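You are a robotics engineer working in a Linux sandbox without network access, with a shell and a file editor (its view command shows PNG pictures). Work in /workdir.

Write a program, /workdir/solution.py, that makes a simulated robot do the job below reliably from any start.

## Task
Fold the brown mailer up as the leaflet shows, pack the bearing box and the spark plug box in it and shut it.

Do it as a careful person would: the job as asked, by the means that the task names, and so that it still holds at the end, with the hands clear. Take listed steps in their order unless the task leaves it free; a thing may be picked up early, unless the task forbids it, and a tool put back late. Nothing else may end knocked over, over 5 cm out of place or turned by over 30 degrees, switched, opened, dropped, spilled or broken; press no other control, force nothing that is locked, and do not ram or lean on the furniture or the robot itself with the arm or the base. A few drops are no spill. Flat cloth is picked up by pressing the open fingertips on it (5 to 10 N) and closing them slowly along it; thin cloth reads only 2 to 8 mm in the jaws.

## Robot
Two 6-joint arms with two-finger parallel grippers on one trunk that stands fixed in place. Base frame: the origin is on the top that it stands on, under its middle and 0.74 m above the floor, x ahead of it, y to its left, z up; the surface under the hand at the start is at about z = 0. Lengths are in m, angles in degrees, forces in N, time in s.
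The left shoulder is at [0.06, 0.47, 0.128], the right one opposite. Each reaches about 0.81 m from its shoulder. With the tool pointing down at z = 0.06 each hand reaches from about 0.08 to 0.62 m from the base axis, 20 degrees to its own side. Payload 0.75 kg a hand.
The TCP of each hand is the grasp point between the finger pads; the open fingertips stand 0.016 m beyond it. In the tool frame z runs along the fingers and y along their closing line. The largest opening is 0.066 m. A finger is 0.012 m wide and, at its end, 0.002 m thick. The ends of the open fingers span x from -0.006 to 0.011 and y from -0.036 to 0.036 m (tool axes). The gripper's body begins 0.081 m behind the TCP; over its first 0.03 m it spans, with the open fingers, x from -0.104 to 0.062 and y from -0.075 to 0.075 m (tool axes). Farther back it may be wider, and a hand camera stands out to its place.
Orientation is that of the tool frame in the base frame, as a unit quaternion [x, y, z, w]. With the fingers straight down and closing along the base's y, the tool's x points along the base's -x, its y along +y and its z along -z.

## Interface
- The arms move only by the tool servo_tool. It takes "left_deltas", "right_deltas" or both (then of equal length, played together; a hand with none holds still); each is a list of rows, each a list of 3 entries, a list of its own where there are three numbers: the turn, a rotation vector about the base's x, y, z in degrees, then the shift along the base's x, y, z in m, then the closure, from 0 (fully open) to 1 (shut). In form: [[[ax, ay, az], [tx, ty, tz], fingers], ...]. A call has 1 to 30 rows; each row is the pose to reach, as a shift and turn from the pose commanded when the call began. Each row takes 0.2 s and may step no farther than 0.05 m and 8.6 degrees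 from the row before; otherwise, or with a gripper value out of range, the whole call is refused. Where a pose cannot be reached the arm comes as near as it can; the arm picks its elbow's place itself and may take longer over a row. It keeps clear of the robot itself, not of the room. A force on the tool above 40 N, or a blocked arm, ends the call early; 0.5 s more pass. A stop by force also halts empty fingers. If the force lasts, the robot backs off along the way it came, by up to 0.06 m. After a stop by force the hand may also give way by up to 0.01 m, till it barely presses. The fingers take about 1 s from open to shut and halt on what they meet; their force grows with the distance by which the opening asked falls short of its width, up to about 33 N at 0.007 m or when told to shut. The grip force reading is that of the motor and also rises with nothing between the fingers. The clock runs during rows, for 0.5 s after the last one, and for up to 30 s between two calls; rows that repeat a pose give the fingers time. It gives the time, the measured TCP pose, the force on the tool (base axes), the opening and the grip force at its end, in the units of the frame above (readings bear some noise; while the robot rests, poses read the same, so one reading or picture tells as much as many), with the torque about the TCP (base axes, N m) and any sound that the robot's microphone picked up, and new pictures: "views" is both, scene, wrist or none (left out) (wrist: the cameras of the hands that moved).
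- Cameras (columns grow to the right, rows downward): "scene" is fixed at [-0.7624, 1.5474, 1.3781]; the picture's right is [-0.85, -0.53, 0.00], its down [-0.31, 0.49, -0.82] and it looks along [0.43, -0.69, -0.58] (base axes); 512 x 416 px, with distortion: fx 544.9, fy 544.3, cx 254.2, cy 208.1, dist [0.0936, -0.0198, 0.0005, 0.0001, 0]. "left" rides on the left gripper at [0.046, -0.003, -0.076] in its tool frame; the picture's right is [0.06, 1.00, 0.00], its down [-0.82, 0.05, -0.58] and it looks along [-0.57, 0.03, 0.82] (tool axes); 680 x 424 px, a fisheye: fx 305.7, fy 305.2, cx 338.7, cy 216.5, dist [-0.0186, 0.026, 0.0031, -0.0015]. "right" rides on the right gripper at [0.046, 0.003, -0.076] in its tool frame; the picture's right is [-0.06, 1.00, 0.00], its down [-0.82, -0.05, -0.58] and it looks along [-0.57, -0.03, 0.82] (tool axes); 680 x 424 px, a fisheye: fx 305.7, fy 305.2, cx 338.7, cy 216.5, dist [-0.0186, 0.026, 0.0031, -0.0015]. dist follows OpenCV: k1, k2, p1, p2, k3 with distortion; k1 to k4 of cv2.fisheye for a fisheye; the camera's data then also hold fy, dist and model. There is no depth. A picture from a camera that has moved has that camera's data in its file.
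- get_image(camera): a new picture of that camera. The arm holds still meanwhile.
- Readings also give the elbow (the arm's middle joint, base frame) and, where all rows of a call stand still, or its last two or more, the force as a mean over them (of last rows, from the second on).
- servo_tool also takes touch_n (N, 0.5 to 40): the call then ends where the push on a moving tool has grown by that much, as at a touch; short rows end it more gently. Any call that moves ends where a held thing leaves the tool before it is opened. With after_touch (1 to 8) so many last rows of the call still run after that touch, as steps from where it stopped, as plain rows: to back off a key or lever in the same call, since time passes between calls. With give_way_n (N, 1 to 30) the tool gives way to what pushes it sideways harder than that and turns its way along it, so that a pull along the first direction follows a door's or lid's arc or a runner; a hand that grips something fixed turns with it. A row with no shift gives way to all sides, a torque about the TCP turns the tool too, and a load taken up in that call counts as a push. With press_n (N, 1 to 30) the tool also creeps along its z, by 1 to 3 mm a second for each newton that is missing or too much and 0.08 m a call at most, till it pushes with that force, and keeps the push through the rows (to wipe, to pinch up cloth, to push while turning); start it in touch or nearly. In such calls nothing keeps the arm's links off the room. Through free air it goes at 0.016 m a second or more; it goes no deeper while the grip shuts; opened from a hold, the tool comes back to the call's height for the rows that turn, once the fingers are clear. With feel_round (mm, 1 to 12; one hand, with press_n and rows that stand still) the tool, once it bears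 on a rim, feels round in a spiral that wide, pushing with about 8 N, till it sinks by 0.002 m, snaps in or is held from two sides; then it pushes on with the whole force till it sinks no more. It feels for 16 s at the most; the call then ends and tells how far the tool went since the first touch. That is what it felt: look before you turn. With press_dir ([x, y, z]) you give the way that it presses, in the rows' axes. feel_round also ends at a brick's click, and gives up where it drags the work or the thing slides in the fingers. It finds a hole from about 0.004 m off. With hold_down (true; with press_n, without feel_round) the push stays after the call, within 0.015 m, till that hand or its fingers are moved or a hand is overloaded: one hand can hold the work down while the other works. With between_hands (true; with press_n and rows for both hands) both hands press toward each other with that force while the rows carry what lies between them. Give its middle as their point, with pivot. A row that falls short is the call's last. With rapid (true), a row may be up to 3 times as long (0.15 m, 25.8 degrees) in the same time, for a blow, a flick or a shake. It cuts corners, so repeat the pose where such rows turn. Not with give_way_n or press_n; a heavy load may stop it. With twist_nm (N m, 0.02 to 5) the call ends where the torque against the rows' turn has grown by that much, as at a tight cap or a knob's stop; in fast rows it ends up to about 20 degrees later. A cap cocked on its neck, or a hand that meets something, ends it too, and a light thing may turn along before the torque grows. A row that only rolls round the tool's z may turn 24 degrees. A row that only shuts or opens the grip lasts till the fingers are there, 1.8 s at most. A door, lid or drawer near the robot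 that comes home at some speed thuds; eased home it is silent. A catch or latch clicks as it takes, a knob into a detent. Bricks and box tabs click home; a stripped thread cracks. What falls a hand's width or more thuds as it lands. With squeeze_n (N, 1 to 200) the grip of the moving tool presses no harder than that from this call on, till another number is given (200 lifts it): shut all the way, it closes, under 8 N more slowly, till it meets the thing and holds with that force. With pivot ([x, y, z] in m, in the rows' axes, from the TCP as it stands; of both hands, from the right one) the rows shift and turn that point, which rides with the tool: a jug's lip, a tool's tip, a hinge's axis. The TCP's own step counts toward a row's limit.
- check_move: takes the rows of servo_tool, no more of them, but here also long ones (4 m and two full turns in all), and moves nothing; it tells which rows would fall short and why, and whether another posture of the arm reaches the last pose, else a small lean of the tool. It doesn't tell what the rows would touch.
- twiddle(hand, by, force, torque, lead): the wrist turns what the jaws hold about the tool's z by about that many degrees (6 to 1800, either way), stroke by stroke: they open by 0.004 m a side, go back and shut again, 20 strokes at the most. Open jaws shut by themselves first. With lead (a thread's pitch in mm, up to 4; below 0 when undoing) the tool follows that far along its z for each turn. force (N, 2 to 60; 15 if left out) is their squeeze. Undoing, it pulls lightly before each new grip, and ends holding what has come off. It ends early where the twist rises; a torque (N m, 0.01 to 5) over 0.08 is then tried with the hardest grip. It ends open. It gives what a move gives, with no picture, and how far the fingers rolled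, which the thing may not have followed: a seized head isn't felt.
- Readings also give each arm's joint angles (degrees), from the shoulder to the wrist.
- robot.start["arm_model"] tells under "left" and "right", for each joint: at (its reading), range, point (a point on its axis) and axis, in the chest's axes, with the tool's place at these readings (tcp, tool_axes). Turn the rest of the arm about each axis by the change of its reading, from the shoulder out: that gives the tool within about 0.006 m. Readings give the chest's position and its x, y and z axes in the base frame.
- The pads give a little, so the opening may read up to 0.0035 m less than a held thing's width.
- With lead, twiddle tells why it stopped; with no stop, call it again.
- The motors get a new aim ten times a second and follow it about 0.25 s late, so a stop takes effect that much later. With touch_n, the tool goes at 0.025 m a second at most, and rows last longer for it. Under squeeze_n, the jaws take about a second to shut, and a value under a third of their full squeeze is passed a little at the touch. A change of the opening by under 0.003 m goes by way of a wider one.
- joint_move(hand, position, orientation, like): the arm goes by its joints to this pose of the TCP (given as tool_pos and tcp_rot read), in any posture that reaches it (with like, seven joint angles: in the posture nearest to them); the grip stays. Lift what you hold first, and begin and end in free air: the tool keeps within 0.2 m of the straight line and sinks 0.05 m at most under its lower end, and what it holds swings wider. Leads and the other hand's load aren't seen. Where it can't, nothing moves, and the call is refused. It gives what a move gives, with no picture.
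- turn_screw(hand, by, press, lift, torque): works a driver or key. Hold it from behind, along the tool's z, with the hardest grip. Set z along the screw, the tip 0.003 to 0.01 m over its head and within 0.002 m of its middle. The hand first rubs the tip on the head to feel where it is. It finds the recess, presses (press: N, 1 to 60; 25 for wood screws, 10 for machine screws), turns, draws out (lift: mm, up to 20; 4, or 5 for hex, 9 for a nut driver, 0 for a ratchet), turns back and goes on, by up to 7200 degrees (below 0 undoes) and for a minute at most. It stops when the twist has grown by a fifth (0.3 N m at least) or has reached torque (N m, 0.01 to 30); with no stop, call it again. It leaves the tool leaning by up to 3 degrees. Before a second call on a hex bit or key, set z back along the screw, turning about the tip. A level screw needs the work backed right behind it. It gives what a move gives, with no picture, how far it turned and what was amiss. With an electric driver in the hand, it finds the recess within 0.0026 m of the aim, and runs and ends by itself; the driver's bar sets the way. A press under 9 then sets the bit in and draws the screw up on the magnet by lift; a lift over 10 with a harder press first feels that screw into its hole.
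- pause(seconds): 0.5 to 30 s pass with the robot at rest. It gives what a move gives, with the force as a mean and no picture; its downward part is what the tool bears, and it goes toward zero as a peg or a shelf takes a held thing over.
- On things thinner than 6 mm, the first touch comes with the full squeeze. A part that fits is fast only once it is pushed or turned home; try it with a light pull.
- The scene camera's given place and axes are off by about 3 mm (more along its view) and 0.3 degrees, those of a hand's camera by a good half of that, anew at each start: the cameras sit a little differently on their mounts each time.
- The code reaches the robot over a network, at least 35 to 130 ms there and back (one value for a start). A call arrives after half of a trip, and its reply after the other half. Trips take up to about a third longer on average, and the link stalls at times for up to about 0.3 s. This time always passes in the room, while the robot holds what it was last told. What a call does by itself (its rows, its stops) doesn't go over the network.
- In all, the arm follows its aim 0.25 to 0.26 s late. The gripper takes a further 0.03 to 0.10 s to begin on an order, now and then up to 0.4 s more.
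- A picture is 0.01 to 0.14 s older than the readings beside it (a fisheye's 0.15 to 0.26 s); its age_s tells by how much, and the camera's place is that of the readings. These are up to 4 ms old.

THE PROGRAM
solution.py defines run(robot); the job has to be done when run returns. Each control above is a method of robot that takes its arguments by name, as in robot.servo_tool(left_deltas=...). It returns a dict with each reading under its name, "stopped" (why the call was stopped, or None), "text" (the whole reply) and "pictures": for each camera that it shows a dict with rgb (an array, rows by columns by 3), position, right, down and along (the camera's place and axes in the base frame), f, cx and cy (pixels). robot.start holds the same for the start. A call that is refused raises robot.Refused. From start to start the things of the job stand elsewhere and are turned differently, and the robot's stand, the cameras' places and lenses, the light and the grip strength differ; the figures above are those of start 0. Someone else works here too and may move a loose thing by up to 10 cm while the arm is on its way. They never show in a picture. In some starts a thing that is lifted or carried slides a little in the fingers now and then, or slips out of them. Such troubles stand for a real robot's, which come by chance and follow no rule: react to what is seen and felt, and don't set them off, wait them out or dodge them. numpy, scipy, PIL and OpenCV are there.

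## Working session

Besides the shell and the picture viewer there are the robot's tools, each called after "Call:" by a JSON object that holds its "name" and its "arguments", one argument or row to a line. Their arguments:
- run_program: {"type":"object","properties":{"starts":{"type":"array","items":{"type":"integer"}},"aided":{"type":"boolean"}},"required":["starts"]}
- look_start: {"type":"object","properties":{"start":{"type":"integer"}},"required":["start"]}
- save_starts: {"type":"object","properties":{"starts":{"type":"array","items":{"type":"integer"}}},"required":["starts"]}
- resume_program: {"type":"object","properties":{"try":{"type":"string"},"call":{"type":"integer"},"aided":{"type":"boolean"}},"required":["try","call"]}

Start 0 reads:
time: 0.0
left_tool_pos: [0.3082, 0.1756, 0.2381]
left_tcp_rot: [0.0, 1.0, 0.003, -0.003]
left_contact_force: [0.8, 0.4, 0.3]
left_wrist_torque: [0.0, -0.01, 0.01]
left_opening: 0.0659
left_finger_force: 0.0
left_joint angles: [49.8, 5.3, 0.0, 81.5, 0.1, 93.7, 49.8]
left_elbow: [0.116, 0.4031, 0.421]
right_tool_pos: [0.2765, -0.0884, 0.2584]
right_tcp_rot: [0.0, 1.0, -0.004, -0.003]
right_contact_force: [-0.3, -1.1, -0.5]
right_wrist_torque: [-0.02, 0.02, -0.02]
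right_opening: 0.0659
right_finger_force: 0.0
right_joint angles: [60.4, 17.5, 0.0, 60.6, 0.0, 102.5, 60.4]
right_elbow: [0.133, -0.3419, 0.3958]
chest position: [-0.0001, -0.0, 0.128]
chest axes: [[1.0, 0.0004, 0.0], [-0.0004, 1.0, 0.0], [0.0, 0.0, 1.0]]
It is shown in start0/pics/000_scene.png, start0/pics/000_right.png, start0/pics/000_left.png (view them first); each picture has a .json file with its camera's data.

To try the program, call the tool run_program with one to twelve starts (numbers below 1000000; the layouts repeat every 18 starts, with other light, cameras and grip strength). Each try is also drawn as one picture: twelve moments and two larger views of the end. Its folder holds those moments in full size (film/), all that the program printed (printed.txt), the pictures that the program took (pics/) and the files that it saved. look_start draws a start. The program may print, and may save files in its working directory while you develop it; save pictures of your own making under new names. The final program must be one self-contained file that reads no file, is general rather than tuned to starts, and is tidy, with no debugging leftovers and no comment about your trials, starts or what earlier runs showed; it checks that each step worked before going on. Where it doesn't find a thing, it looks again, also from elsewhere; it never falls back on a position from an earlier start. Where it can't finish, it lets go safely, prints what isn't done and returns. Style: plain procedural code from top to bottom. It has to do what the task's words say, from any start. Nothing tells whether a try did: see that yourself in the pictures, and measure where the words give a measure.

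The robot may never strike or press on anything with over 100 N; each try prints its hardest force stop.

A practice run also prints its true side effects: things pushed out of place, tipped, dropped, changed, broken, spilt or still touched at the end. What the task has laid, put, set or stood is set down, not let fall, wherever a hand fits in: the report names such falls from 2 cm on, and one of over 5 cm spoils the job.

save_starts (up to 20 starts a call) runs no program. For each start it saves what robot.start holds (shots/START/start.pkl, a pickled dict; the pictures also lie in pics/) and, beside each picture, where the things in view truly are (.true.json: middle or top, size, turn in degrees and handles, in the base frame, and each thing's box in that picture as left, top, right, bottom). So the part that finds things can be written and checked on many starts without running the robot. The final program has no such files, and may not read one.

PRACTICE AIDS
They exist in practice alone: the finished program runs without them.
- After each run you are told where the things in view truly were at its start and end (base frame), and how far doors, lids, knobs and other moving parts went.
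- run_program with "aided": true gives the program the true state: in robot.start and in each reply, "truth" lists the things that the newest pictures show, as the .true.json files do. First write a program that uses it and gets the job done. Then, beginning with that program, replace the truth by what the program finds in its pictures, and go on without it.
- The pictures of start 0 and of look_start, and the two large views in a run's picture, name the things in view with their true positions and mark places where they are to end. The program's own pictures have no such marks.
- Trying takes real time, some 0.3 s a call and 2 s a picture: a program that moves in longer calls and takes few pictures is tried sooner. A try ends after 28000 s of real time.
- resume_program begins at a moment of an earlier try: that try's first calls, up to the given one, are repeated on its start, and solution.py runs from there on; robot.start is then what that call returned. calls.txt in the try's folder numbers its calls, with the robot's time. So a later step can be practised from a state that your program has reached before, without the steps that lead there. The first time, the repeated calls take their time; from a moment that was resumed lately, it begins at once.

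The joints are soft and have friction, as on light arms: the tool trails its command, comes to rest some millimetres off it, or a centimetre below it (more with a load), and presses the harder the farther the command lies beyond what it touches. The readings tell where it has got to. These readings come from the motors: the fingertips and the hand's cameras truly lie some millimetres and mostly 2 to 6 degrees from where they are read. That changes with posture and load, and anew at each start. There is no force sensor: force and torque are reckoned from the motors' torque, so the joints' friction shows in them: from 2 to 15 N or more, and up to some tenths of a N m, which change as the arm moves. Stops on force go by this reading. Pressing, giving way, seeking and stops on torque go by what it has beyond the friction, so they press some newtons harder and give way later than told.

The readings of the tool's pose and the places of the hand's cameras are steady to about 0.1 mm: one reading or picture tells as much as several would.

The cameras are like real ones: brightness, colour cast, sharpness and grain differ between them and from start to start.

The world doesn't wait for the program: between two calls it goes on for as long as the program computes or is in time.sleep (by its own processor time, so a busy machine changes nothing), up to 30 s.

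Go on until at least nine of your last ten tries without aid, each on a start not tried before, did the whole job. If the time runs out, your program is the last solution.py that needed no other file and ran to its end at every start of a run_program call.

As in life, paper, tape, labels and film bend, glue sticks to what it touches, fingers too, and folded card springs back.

```bash
cd /workdir; ls -laR . | head -50; cat start0/pics/*.json; nproc; free -g; python3 --version
```

```text
.:
total 16
drwxr-xr-x  4 agent agent 4096 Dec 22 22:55 .
drwxr-xr-x 22 root  root  4096 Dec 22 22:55 ..
drwxr-xr-x  2 agent agent 4096 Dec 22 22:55 pics
drwxr-xr-x  3 agent agent 4096 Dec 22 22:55 start0

./pics:
total 8
drwxr-xr-x 2 agent agent 4096 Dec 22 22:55 .
drwxr-xr-x 4 agent agent 4096 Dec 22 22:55 ..

./start0:
total 12
drwxr-xr-x 3 agent agent 4096 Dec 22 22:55 .
drwxr-xr-x 4 agent agent 4096 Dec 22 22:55 ..
drwxr-xr-x 2 agent agent 4096 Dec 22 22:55 pics

./start0/pics:
total 1032
drwxr-xr-x 2 agent agent   4096 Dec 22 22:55 .
drwxr-xr-x 3 agent agent   4096 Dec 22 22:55 ..
-rw-r--r-- 1 agent agent    269 Jan  1  1970 000_left.json
-rw-r--r-- 1 agent agent 353521 Jan  1  1970 000_left.png
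-rw-r--r-- 1 agent agent    274 Jan  1  1970 000_right.json
-rw-r--r-- 1 agent agent 344326 Jan  1  1970 000_right.png
-rw-r--r-- 1 agent agent    277 Jan  1  1970 000_scene.json
-rw-r--r-- 1 agent agent 331375 Jan  1  1970 000_scene.png
{"position": [0.262, 0.173, 0.3143], "right": [-0.061, 0.9981, 0.0051], "down": [0.8197, 0.0471, 0.5709], "along": [0.5696, 0.0389, -0.821], "f": 305.7, "cx": 338.7, "cy": 216.5, "fy": 305.2, "dist": [-0.0186, 0.026, 0.0031, -0.0015], "model": "fisheye", "age_s": 0.21}{"position": [0.2297, -0.0856, 0.3351], "right": [0.0577, 0.9983, -0.0104], "down": [0.8197, -0.0415, 0.5714], "along": [0.57, -0.0415, -0.8206], "f": 305.7, "cx": 338.7, "cy": 216.5, "fy": 305.2, "dist": [-0.0186, 0.026, 0.0031, -0.0015], "model": "fisheye", "age_s": 0.16}{"position": [-0.7624, 1.5474, 1.3781], "right": [-0.8468, -0.5319, 0.0], "down": [-0.3066, 0.4882, -0.8171], "along": [0.4346, -0.692, -0.5765], "f": 544.9, "cx": 254.2, "cy": 208.1, "fy": 544.3, "dist": [0.0936, -0.0198, 0.0005, 0.0001, 0], "model": "radial", "age_s": 0.036}2
               total        used        free      shared  buff/cache   available
Mem:               3           0           3           0           0           3
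Swap:              0           0           0
Python 3.13.15
```

View /workdir/start0/pics/000_scene.png

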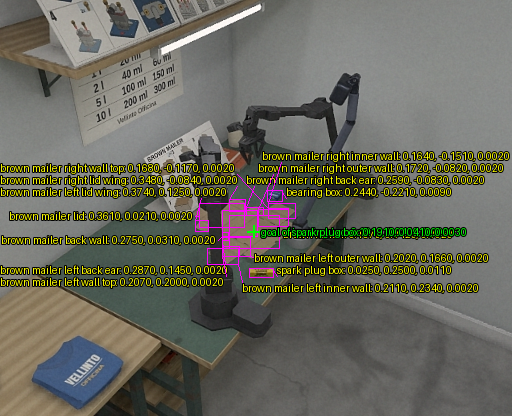

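View /workdir/start0/pics/000_right.png

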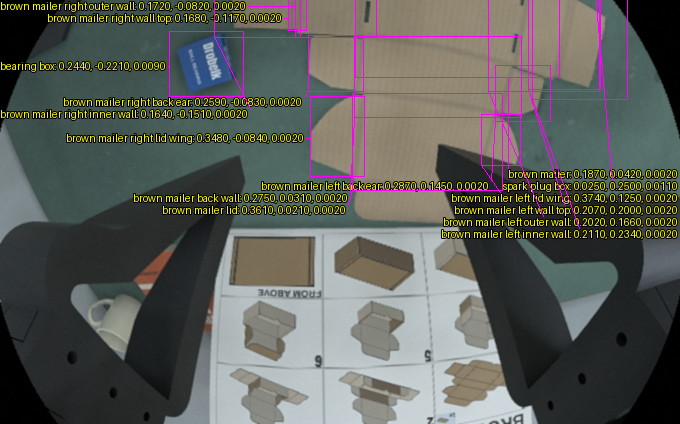

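View /workdir/start0/pics/000_left.png

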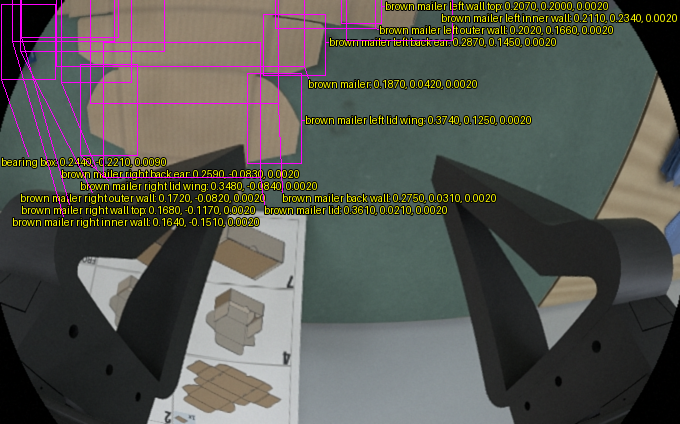

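Call:
{"name": "save_starts", "arguments": {
  "starts": [0,1,2,3,4,5,6,7,8,9,10,11,12,13,14,15,16,17]
}}

```text
shots/0: start.pkl, pics/000_scene.true.json, pics/000_right.true.json, pics/000_left.true.json
shots/1: start.pkl, pics/000_scene.true.json, pics/000_right.true.json, pics/000_left.true.json
shots/2: start.pkl, pics/000_scene.true.json, pics/000_right.true.json, pics/000_left.true.json
shots/3: start.pkl, pics/000_scene.true.json, pics/000_right.true.json, pics/000_left.true.json
shots/4: start.pkl, pics/000_scene.true.json, pics/000_right.true.json, pics/000_left.true.json
shots/5: start.pkl, pics/000_scene.true.json, pics/000_right.true.json, pics/000_left.true.json
shots/6: start.pkl, pics/000_scene.true.json, pics/000_right.true.json, pics/000_left.true.json
shots/7: start.pkl, pics/000_scene.true.json, pics/000_right.true.json, pics/000_left.true.json
shots/8: start.pkl, pics/000_scene.true.json, pics/000_right.true.json, pics/000_left.true.json
shots/9: start.pkl, pics/000_scene.true.json, pics/000_right.true.json, pics/000_left.true.json
shots/10: start.pkl, pics/000_scene.true.json, pics/000_right.true.json, pics/000_left.true.json
shots/11: start.pkl, pics/000_scene.true.json, pics/000_right.true.json, pics/000_left.true.json
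shots/12: start.pkl, pics/000_scene.true.json, pics/000_right.true.json, pics/000_left.true.json
shots/13: start.pkl, pics/000_scene.true.json, pics/000_right.true.json, pics/000_left.true.json
shots/14: start.pkl, pics/000_scene.true.json, pics/000_right.true.json, pics/000_left.true.json
shots/15: start.pkl, pics/000_scene.true.json, pics/000_right.true.json, pics/000_left.true.json
shots/16: start.pkl, pics/000_scene.true.json, pics/000_right.true.json, pics/000_left.true.json
shots/17: start.pkl, pics/000_scene.true.json, pics/000_right.true.json, pics/000_left.true.json
```

```bash
cd /workdir; ls shots/0 shots/0/pics; cat shots/0/pics/000_scene.true.json; echo; python3 -c "
import pickle
d=pickle.load(open('shots/0/start.pkl','rb'))
for k,v in d.items():
    if k=='pictures':
        for c,p in v.items(): print(c,{a:(b if a!='rgb' else b.shape) for a,b in p.items()})
    else: print(k,repr(v))
"; pip list 2>/dev/null
```

```text
shots/0:
pics
start.pkl

shots/0/pics:
000_left.json
000_left.png
000_left.true.json
000_right.json
000_right.png
000_right.true.json
000_scene.json
000_scene.png
000_scene.true.json
{"time_s": 0.0, "things": [{"name": "brown mailer", "centre": [0.187, 0.042, 0.002], "size": [0.186, 0.113, 0.003], "yaw": -97.0, "tilt": 0, "foot_top_z": [0.0, 0.003], "box": [229, 215, 279, 248]}, {"name": "bearing box", "centre": [0.244, -0.221, 0.009], "size": [0.052, 0.052, 0.018], "yaw": 7.0, "tilt": 0, "foot_top_z": [0.0, 0.018], "box": [267, 190, 282, 201]}, {"name": "brown mailer inside", "top": [0.191, 0.041, 0.003], "size": [0.142, 0.086], "yaw": -97.0}, {"name": "spark plug box", "centre": [0.025, 0.25, 0.011], "size": [0.088, 0.024, 0.021], "yaw": 33.0, "tilt": 0, "foot_top_z": [0.0, 0.021], "box": [249, 268, 273, 277]}, {"name": "brown mailer left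 back ear", "centre": [0.287, 0.145, 0.002], "handles": [[0.286, 0.165, 0.002]], "moves": "turns", "axis": [0.99, -0.12, 0.0], "pivot": [0.286, 0.12, 0.002], "now": 0.0, "shut_open": [90.0, 0.0], "box": [222, 232, 228, 240]}, {"name": "brown mailer left lid wing", "centre": [0.374, 0.125, 0.002], "handles": [[0.388, 0.146, 0.002]], "moves": "turns", "axis": [0.99, -0.12, 0.0], "pivot": [0.369, 0.102, 0.002], "now": 0.0, "shut_open": [90.0, 0.0], "box": [195, 220, 208, 231]}, {"name": "brown mailer right back ear", "centre": [0.259, -0.083, 0.002], "handles": [[0.253, -0.102, 0.002]], "moves": "turns", "axis": [-0.99, 0.12, 0.0], "pivot": [0.265, -0.058, 0.002], "now": 0.0, "shut_open": [90.0, 0.0], "box": [246, 207, 263, 215]}, {"name": "brown mailer left wall top", "centre": [0.207, 0.2, 0.002], "moves": "turns", "axis": [0.99, -0.12, 0.0], "pivot": [0.206, 0.197, 0.002], "now": 0.0, "shut_open": [90.0, 0.0], "box": [222, 246, 239, 256]}, {"name": "brown mailer left outer wall", "centre": [0.202, 0.166, 0.002], "moves": "turns", "axis": [0.99, -0.12, 0.0], "pivot": [0.199, 0.134, 0.002], "now": -0.0, "shut_open": [90.0, 0.0], "box": [222, 237, 250, 256]}, {"name": "brown mailer left inner wall", "centre": [0.211, 0.234, 0.002], "handles": [[0.214, 0.257, 0.002]], "moves": "turns", "axis": [0.99, -0.12, 0.0], "pivot": [0.207, 0.204, 0.002], "now": 0.0, "shut_open": [90.0, 0.0], "box": [207, 248, 238, 264]}, {"name": "brown mailer right lid wing", "centre": [0.348, -0.084, 0.002], "handles": [[0.357, -0.108, 0.002]], "moves": "turns", "axis": [-0.99, 0.12, 0.0], "pivot": [0.349, -0.061, 0.002], "now": 0.0, "shut_open": [90.0, 0.0], "box": [229, 199, 245, 211]}, {"name": "brown mailer right outer wall", "centre": [0.172, -0.082, 0.002], "moves": "turns", "axis": [-0.99, 0.12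, 0.0], "pivot": [0.176, -0.051, 0.002], "now": -0.0, "shut_open": [90.0, 0.0], "box": [258, 209, 288, 226]}, {"name": "brown mailer right wall top", "centre": [0.168, -0.117, 0.002], "moves": "turns", "axis": [-0.99, 0.12, 0.0], "pivot": [0.168, -0.114, 0.002], "now": 0.0, "shut_open": [90.0, 0.0], "box": [268, 208, 288, 218]}, {"name": "brown mailer back wall", "centre": [0.275, 0.031, 0.002], "moves": "turns", "axis": [-0.12, -0.99, 0.0], "pivot": [0.243, 0.035, 0.002], "now": -0.0, "shut_open": [90.0, 0.0], "box": [222, 210, 257, 236]}, {"name": "brown mailer right inner wall", "centre": [0.164, -0.151, 0.002], "handles": [[0.161, -0.174, 0.002]], "moves": "turns", "axis": [-0.99, 0.12, 0.0], "pivot": [0.168, -0.12, 0.002], "now": 0.0, "shut_open": [90.0, 0.0], "box": [268, 203, 295, 218]}, {"name": "brown mailer lid", "centre": [0.361, 0.021, 0.002], "moves": "turns", "axis": [-0.12, -0.99, 0.0], "pivot": [0.306, 0.027, 0.002], "now": -0.0, "shut_open": [90.0, 0.0], "box": [199, 203, 244, 227]}]}
stopped None
text 'time: 0.0\nleft_tool_pos: [0.3082, 0.1756, 0.2381]\nleft_tcp_rot: [0.0, 1.0, 0.003, -0.003]\nleft_contact_force: [0.8, 0.4, 0.3]\nleft_wrist_torque: [0.0, -0.01, 0.01]\nleft_opening: 0.0659\nleft_finger_force: 0.0\nleft_joint angles: [49.8, 5.3, 0.0, 81.5, 0.1, 93.7, 49.8]\nleft_elbow: [0.116, 0.4031, 0.421]\nright_tool_pos: [0.2765, -0.0884, 0.2584]\nright_tcp_rot: [0.0, 1.0, -0.004, -0.003]\nright_contact_force: [-0.3, -1.1, -0.5]\nright_wrist_torque: [-0.02, 0.02, -0.02]\nright_opening: 0.0659\nright_finger_force: 0.0\nright_joint angles: [60.4, 17.5, 0.0, 60.6, 0.0, 102.5, 60.4]\nright_elbow: [0.133, -0.3419, 0.3958]\nchest position: [-0.0001, -0.0, 0.128]\nchest axes: [[1.0, 0.0004, 0.0], [-0.0004, 1.0, 0.0], [0.0, 0.0, 1.0]]'
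time 0.0
left_tool_pos [0.3082, 0.1756, 0.2381]
left_tcp_rot [0.0, 1.0, 0.003, -0.003]
left_contact_force [0.8, 0.4, 0.3]
left_wrist_torque [0.0, -0.01, 0.01]
left_opening 0.0659
left_finger_force 0.0
left_joint angles [49.8, 5.3, 0.0, 81.5, 0.1, 93.7, 49.8]
left_elbow [0.116, 0.4031, 0.421]
right_tool_pos [0.2765, -0.0884, 0.2584]
right_tcp_rot [0.0, 1.0, -0.004, -0.003]
right_contact_force [-0.3, -1.1, -0.5]
right_wrist_torque [-0.02, 0.02, -0.02]
right_opening 0.0659
right_finger_force 0.0
right_joint angles [60.4, 17.5, 0.0, 60.6, 0.0, 102.5, 60.4]
right_elbow [0.133, -0.3419, 0.3958]
chest position [-0.0001, -0.0, 0.128]
chest axes [[1.0, 0.0004, 0.0], [-0.0004, 1.0, 0.0], [0.0, 0.0, 1.0]]
scene {'position': array([-0.7624,  1.5474,  1.3781]), 'right': array([-0.8468, -0.5319,  0.    ]), 'down': array([-0.3066,  0.4882, -0.8171]), 'along': array([ 0.4346, -0.692 , -0.5765]), 'f': 544.9, 'cx': 254.2, 'cy': 208.1, 'fy': 544.3, 'dist': array([ 0.0936, -0.0198,  0.0005,  0.0001,  0.    ]), 'model': 'radial', 'age_s': 0.036, 'rgb': (416, 512, 3)}
right {'position': array([ 0.2297, -0.0856,  0.3351]), 'right': array([ 0.0577,  0.9983, -0.0104]), 'down': array([ 0.8197, -0.0415,  0.5714]), 'along': array([ 0.57  , -0.0415, -0.8206]), 'f': 305.7, 'cx': 338.7, 'cy': 216.5, 'fy': 305.2, 'dist': array([-0.0186,  0.026 ,  0.0031, -0.0015]), 'model': 'fisheye', 'age_s': 0.16, 'rgb': (424, 680, 3)}
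left {'position': array([0.262 , 0.173 , 0.3143]), 'right': array([-0.061 ,  0.9981,  0.0051]), 'down': array([0.8197, 0.0471, 0.5709]), 'along': array([ 0.5696,  0.0389, -0.821 ]), 'f': 305.7, 'cx': 338.7, 'cy': 216.5, 'fy': 305.2, 'dist': array([-0.0186,  0.026 ,  0.0031, -0.0015]), 'model': 'fisheye', 'age_s': 0.21, 'rgb': (424, 680, 3)}
arm_model {'left': {'at': [49.84, 5.32, 0.0, 81.46, 0.07, 93.67, 49.76], 'range': [[-175.0, 175.0], [-104.0, 70.0], [0.0, 0.0], [2.0, 178.0], [-175.0, 175.0], [-105.0, 126.0], [-175.0, 175.0]], 'point': [[0.06, 0.47, -0.048], [0.06, 0.47, 0.0], [0.06, 0.47, 0.0], [0.1162, 0.4034, 0.2932], [0.245, 0.2508, 0.3044], [0.3094, 0.1745, 0.3101], [0.3087, 0.1751, 0.2053]], 'axis': [[0.0, 0.0, -1.0], [0.7642, 0.6449, 0.0], [0.0, 0.0, 0.0], [0.7642, 0.6449, 0.0], [-0.6439, 0.763, -0.0561], [0.7643, 0.6449, -0.0011], [0.006, -0.0053, 1.0]], 'slides': [False, False, False, False, False, False, False], 'tcp': [0.3082, 0.1756, 0.1103], 'tool_axes': [[-1.0, 0.0006, 0.0052], [0.0006, 1.0, 0.0053], [-0.0052, 0.0053, -1.0]]}, 'right': {'at': [60.43, 17.46, 0.0, 60.64, 0.02, 102.53, 60.36], 'range': [[-175.0, 175.0], [-104.0, 70.0], [0.0, 0.0], [2.0, 178.0], [-175.0, 175.0], [-105.0, 126.0], [-175.0, 175.0]], 'point': [[0.06, -0.47, -0.048], [0.06, -0.47, 0.0], [0.06, -0.47, 0.0], [0.1325, -0.3423, 0.2683], [0.229, -0.1721, 0.3096], [0.2773, -0.087, 0.3302], [0.2767, -0.088, 0.2254]], 'axis': [[0.0, 0.0, 1.0], [-0.8697, 0.4935, 0.0], [0.0, 0.0, 0.0], [-0.8697, 0.4935, 0.0], [0.4829, 0.8511, 0.2062], [-0.8698, 0.4934, 0.0004], [-0.0057, -0.0094, -0.9999]], 'slides': [False, False, False, False, False, False, False], 'tcp': [0.2763, -0.0888, 0.1305], 'tool_axes': [[-1.0, -0.0004, 0.0049], [-0.0005, 1.0, -0.0094], [-0.0049, -0.0094, -0.9999]]}}
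```

```bash
cd /workdir; mkdir -p dev view; cat > dev/mont.py <<'E'
import sys, cv2, numpy as np
def mont(files, out, cols=3, scale=1.0, labels=None):
    ims=[cv2.imread(f) if isinstance(f,str) else f for f in files]
    h=max(i.shape[0] for i in ims); w=max(i.shape[1] for i in ims)
    rows=(len(ims)+cols-1)//cols
    M=np.zeros((rows*h,cols*w,3),np.uint8)
    for k,i in enumerate(ims):
        i=i.copy()
        lab = labels[k] if labels else (files[k].split('/')[-1] if isinstance(files[k],str) else str(k))
        cv2.putText(i,lab,(4,14),cv2.FONT_HERSHEY_SIMPLEX,0.5,(0,255,255),1)
        M[k//cols*h:k//cols*h+i.shape[0],k%cols*w:k%cols*w+i.shape[1]]=i
    if scale!=1: M=cv2.resize(M,None,fx=scale,fy=scale,interpolation=cv2.INTER_AREA if scale<1 else cv2.INTER_CUBIC)
    cv2.imwrite(out,M)
if __name__=='__main__':
    mont(sys.argv[4:],sys.argv[1],int(sys.argv[2]),float(sys.argv[3]))
E
python3 dev/mont.py view/a.png 3 1 shots/{0,1,2,3,4,5,6,7,8}/pics/000_scene.png; python3 dev/mont.py view/b.png 3 1 shots/{9,10,11,12,13,14,15,16,17}/pics/000_scene.png
python3 - <<'E'
import json
for s in range(18):
    T={}
    for c in ['scene','left','right']:
        for t in json.load(open(f'/workdir/shots/{s}/pics/000_{c}.true.json'))['things']: T[t['name']]=t
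    print(s, [ (n,T[n].get('centre'),T[n].get('size'),T[n].get('yaw')) for n in ['brown mailer','bearing box','spark plug box'] if n in T], [n for n in T if not n.startswith('brown') and n not in('bearing box','spark plug box')])
    if s==0: print(list(T))
E
```

```text
0 [('brown mailer', [0.187, 0.042, 0.002], [0.186, 0.113, 0.003], -97.0), ('bearing box', [0.244, -0.221, 0.009], [0.052, 0.052, 0.018], 7.0), ('spark plug box', [0.025, 0.25, 0.011], [0.088, 0.024, 0.021], 33.0)] []
['brown mailer', 'bearing box', 'brown mailer inside', 'spark plug box', 'brown mailer left back ear', 'brown mailer left lid wing', 'brown mailer right back ear', 'brown mailer left wall top', 'brown mailer left outer wall', 'brown mailer left inner wall', 'brown mailer right lid wing', 'brown mailer right outer wall', 'brown mailer right wall top', 'brown mailer back wall', 'brown mailer right inner wall', 'brown mailer lid']
1 [('brown mailer', [0.131, -0.087, 0.002], [0.186, 0.113, 0.003], -85.0), ('bearing box', [0.259, -0.439, 0.009], [0.052, 0.052, 0.018], -12.0), ('spark plug box', [0.105, 0.268, 0.011], [0.088, 0.024, 0.021], -83.0)] ['workshop manual']
2 [('brown mailer', [0.179, 0.071, 0.002], [0.186, 0.113, 0.003], 113.0), ('bearing box', [0.228, 0.32, 0.009], [0.052, 0.052, 0.018], -46.0), ('spark plug box', [0.179, -0.283, 0.011], [0.088, 0.024, 0.021], 137.0)] []
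3 [('brown mailer', [0.171, 0.003, 0.002], [0.186, 0.113, 0.003], -102.0), ('bearing box', [0.237, -0.275, 0.009], [0.052, 0.052, 0.018], -1.0), ('spark plug box', [0.206, 0.303, 0.011], [0.088, 0.024, 0.021], 139.0)] ['mailer leaflet']
4 [('brown mailer', [0.175, 0.114, 0.002], [0.186, 0.113, 0.003], 61.0), ('bearing box', [0.279, 0.446, 0.009], [0.052, 0.052, 0.018], -125.0), ('spark plug box', [0.076, -0.227, 0.011], [0.088, 0.024, 0.021], 62.0)] []
5 [('brown mailer', [0.139, -0.062, 0.002], [0.186, 0.113, 0.003], 87.0), ('spark plug box', [0.313, -0.268, 0.011], [0.088, 0.024, 0.021], -79.0)] []
6 [('brown mailer', [0.172, -0.004, 0.002], [0.186, 0.113, 0.003], 59.0), ('bearing box', [0.088, 0.333, 0.009], [0.052, 0.052, 0.018], -26.0), ('spark plug box', [0.18, -0.264, 0.011], [0.088, 0.024, 0.021], 101.0)] []
7 [('brown mailer', [0.175, 0.055, 0.002], [0.186, 0.113, 0.003], 107.0), ('bearing box', [0.296, 0.347, 0.009], [0.052, 0.052, 0.018], -43.0), ('spark plug box', [0.167, -0.367, 0.011], [0.088, 0.024, 0.021], 121.0)] []
8 [('brown mailer', [0.155, -0.017, 0.002], [0.186, 0.113, 0.003], 119.0), ('bearing box', [0.186, 0.308, 0.009], [0.052, 0.052, 0.018], 11.0), ('spark plug box', [0.136, -0.276, 0.011], [0.088, 0.024, 0.021], 136.0)] []
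9 [('brown mailer', [0.174, -0.046, 0.002], [0.186, 0.113, 0.003], -61.0), ('bearing box', [0.195, -0.375, 0.009], [0.052, 0.052, 0.018], 102.0), ('spark plug box', [0.259, 0.358, 0.011], [0.088, 0.024, 0.021], -71.0)] ['mailer leaflet']
10 [('brown mailer', [0.207, 0.04, 0.002], [0.186, 0.113, 0.003], 102.0), ('bearing box', [-0.002, 0.295, 0.009], [0.052, 0.052, 0.018], 48.0), ('spark plug box', [0.027, -0.297, 0.011], [0.088, 0.024, 0.021], 36.0)] []
11 [('brown mailer', [0.195, 0.028, 0.002], [0.186, 0.113, 0.003], 83.0), ('bearing box', [0.089, 0.263, 0.009], [0.052, 0.052, 0.018], 71.0), ('spark plug box', [0.094, -0.316, 0.011], [0.088, 0.024, 0.021], 31.0)] []
12 [('brown mailer', [0.183, 0.089, 0.002], [0.186, 0.113, 0.003], -106.0), ('bearing box', [0.219, -0.258, 0.009], [0.052, 0.052, 0.018], 106.0), ('spark plug box', [0.281, 0.385, 0.011], [0.088, 0.024, 0.021], -164.0)] ['mailer leaflet']
13 [('brown mailer', [0.187, 0.027, 0.002], [0.186, 0.113, 0.003], 99.0), ('bearing box', [-0.002, 0.311, 0.009], [0.052, 0.052, 0.018], -130.0), ('spark plug box', [0.234, -0.288, 0.011], [0.088, 0.024, 0.021], 40.0)] []
14 [('brown mailer', [0.189, 0.072, 0.002], [0.186, 0.113, 0.003], 112.0), ('bearing box', [0.281, 0.27, 0.009], [0.052, 0.052, 0.018], 163.0), ('spark plug box', [0.013, -0.234, 0.011], [0.088, 0.024, 0.021], 80.0)] []
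15 [('brown mailer', [0.22, 0.018, 0.002], [0.186, 0.113, 0.003], 106.0), ('bearing box', [0.118, 0.352, 0.009], [0.052, 0.052, 0.018], -128.0), ('spark plug box', [0.094, -0.311, 0.011], [0.088, 0.024, 0.021], -117.0)] []
16 [('brown mailer', [0.153, 0.102, 0.002], [0.186, 0.113, 0.003], 79.0), ('bearing box', [0.246, 0.348, 0.009], [0.052, 0.052, 0.018], -15.0), ('spark plug box', [0.095, -0.255, 0.011], [0.088, 0.024, 0.021], -93.0)] []
17 [('brown mailer', [0.15, -0.007, 0.002], [0.186, 0.113, 0.003], -106.0), ('bearing box', [0.041, -0.313, 0.009], [0.052, 0.052, 0.018], -63.0), ('spark plug box', [0.116, 0.295, 0.011], [0.088, 0.024, 0.021], 37.0)] ['mailer leaflet']
```

View /workdir/view/a.png

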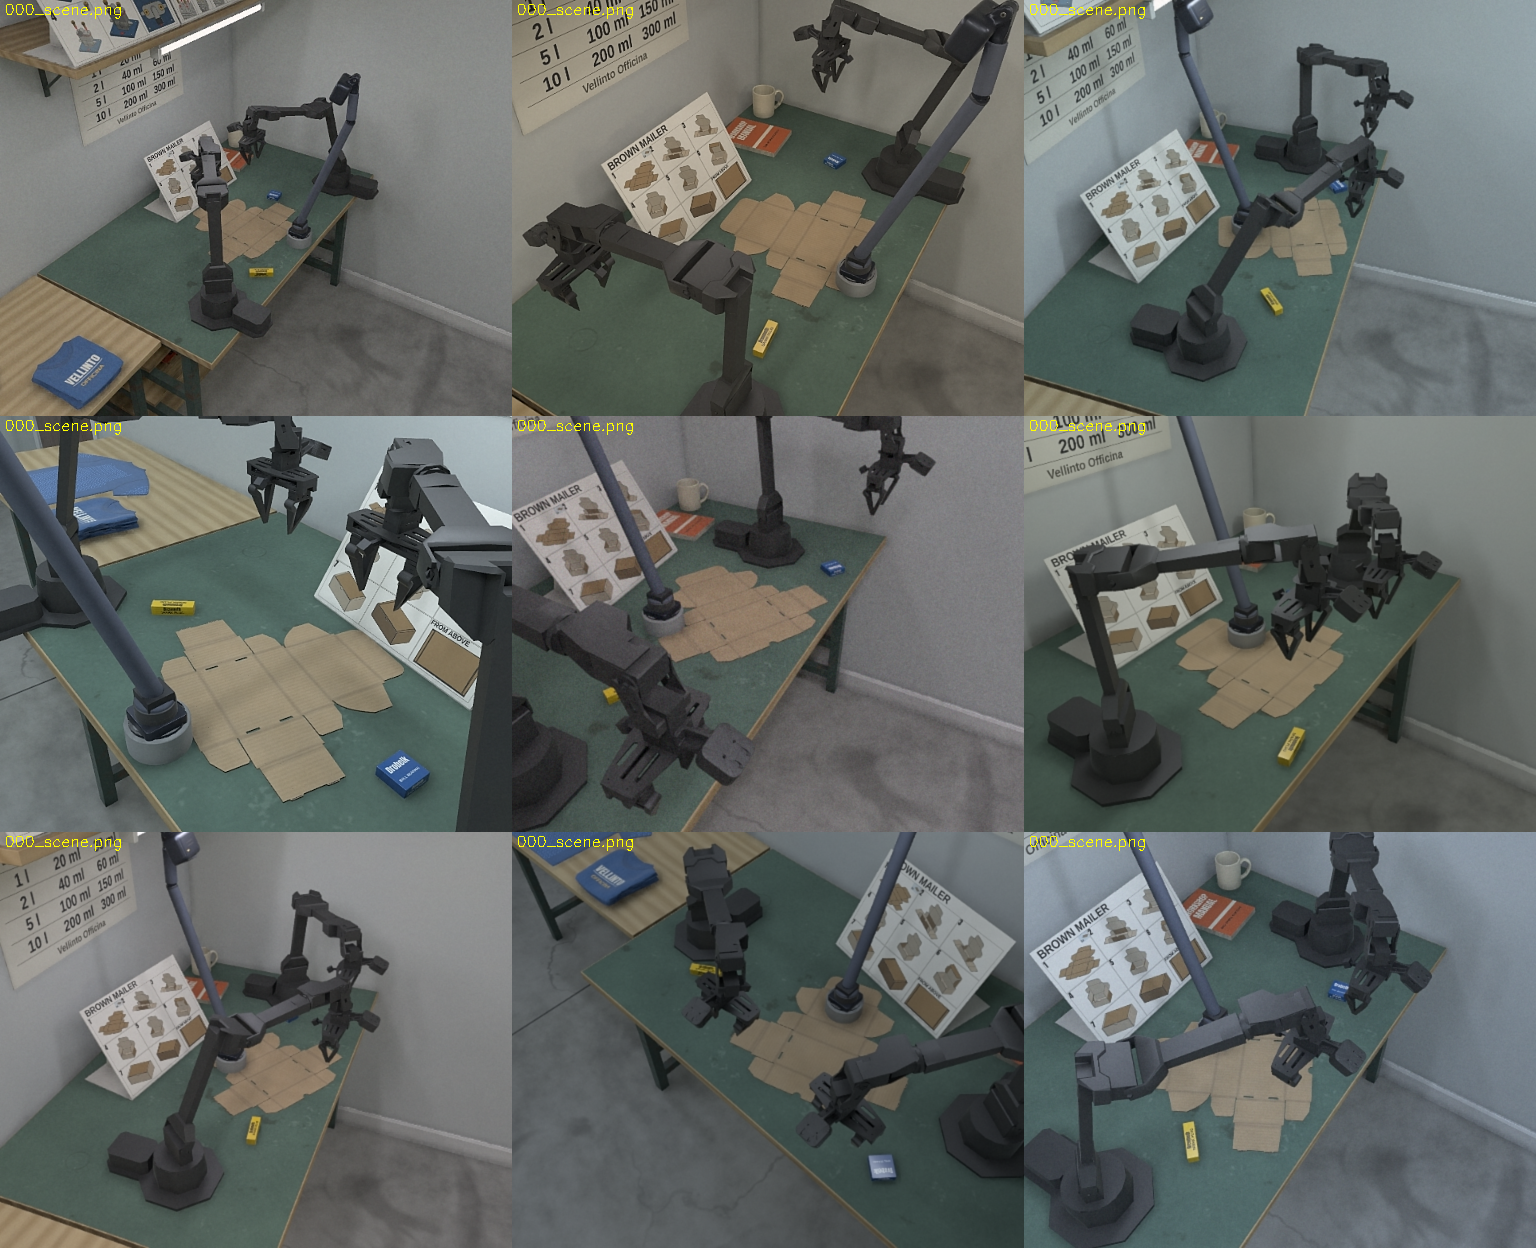

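View /workdir/view/b.png

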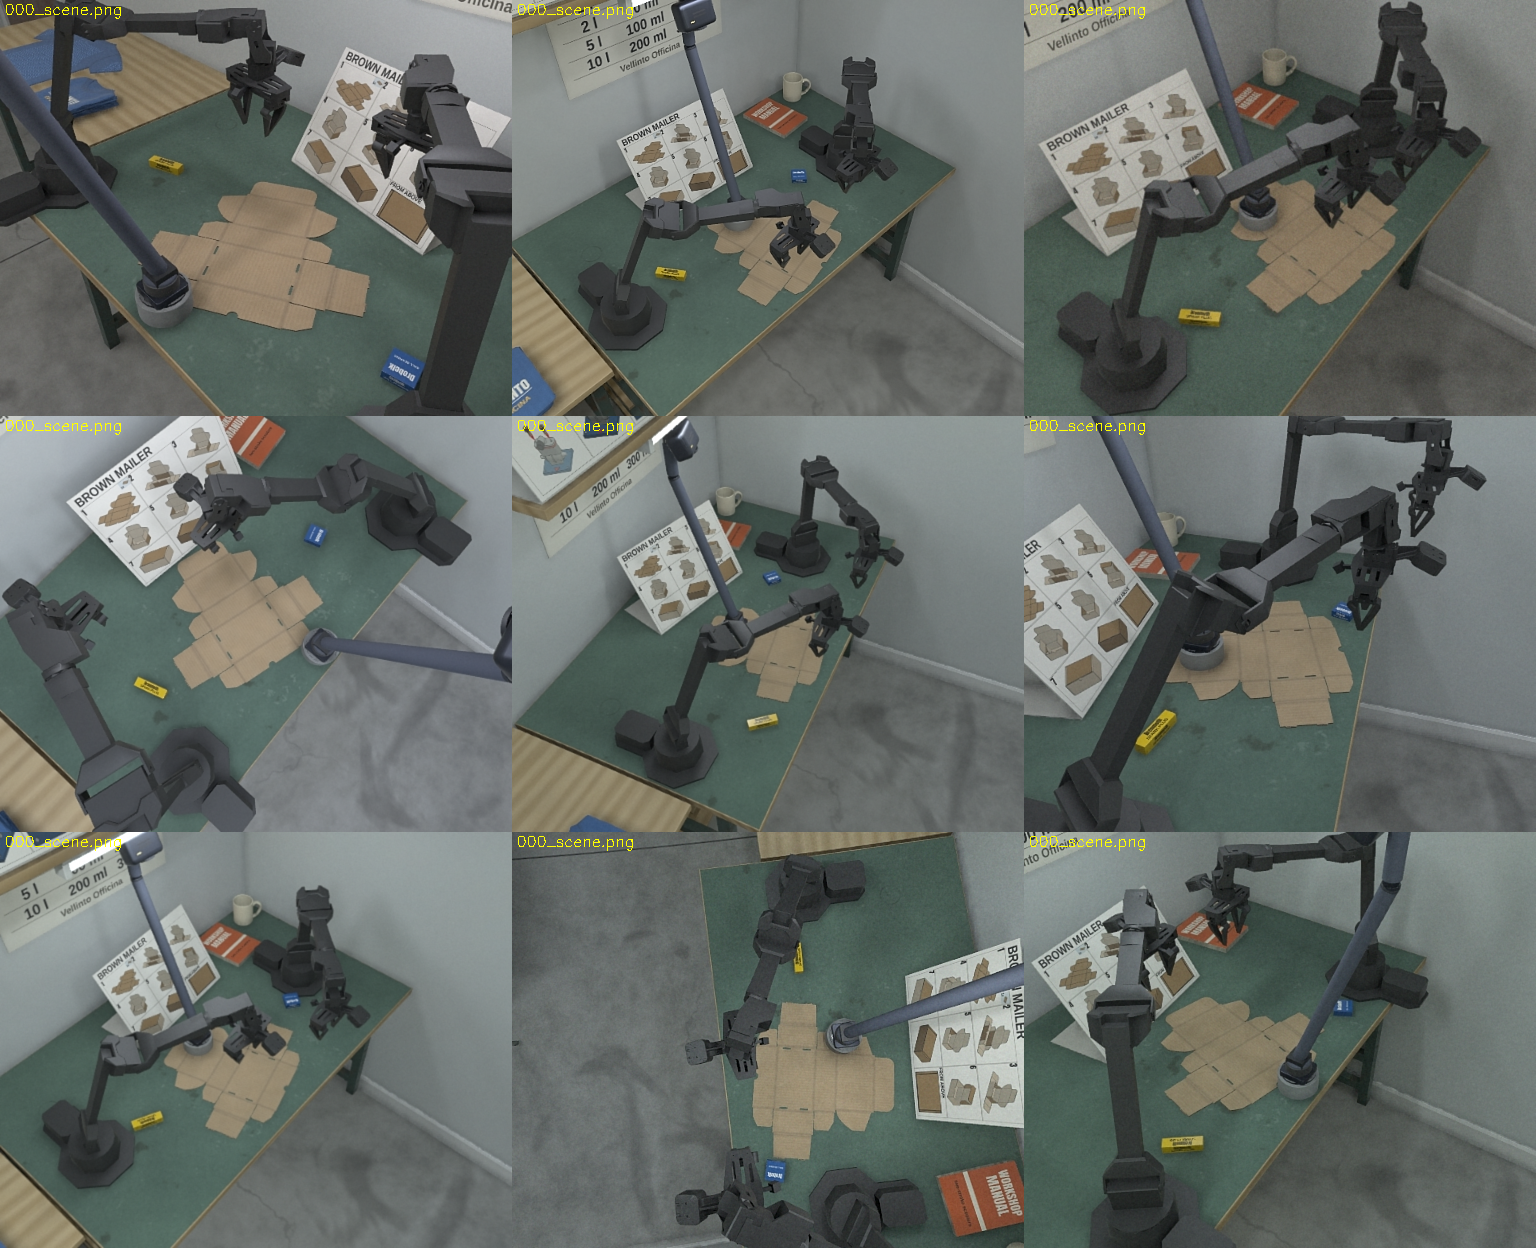

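```bash
cd /workdir; python3 dev/mont.py view/c.png 2 1.2 shots/{3,9,12,17}/pics/000_left.png shots/{3,9}/pics/000_right.png
```

```text
(no output)
```

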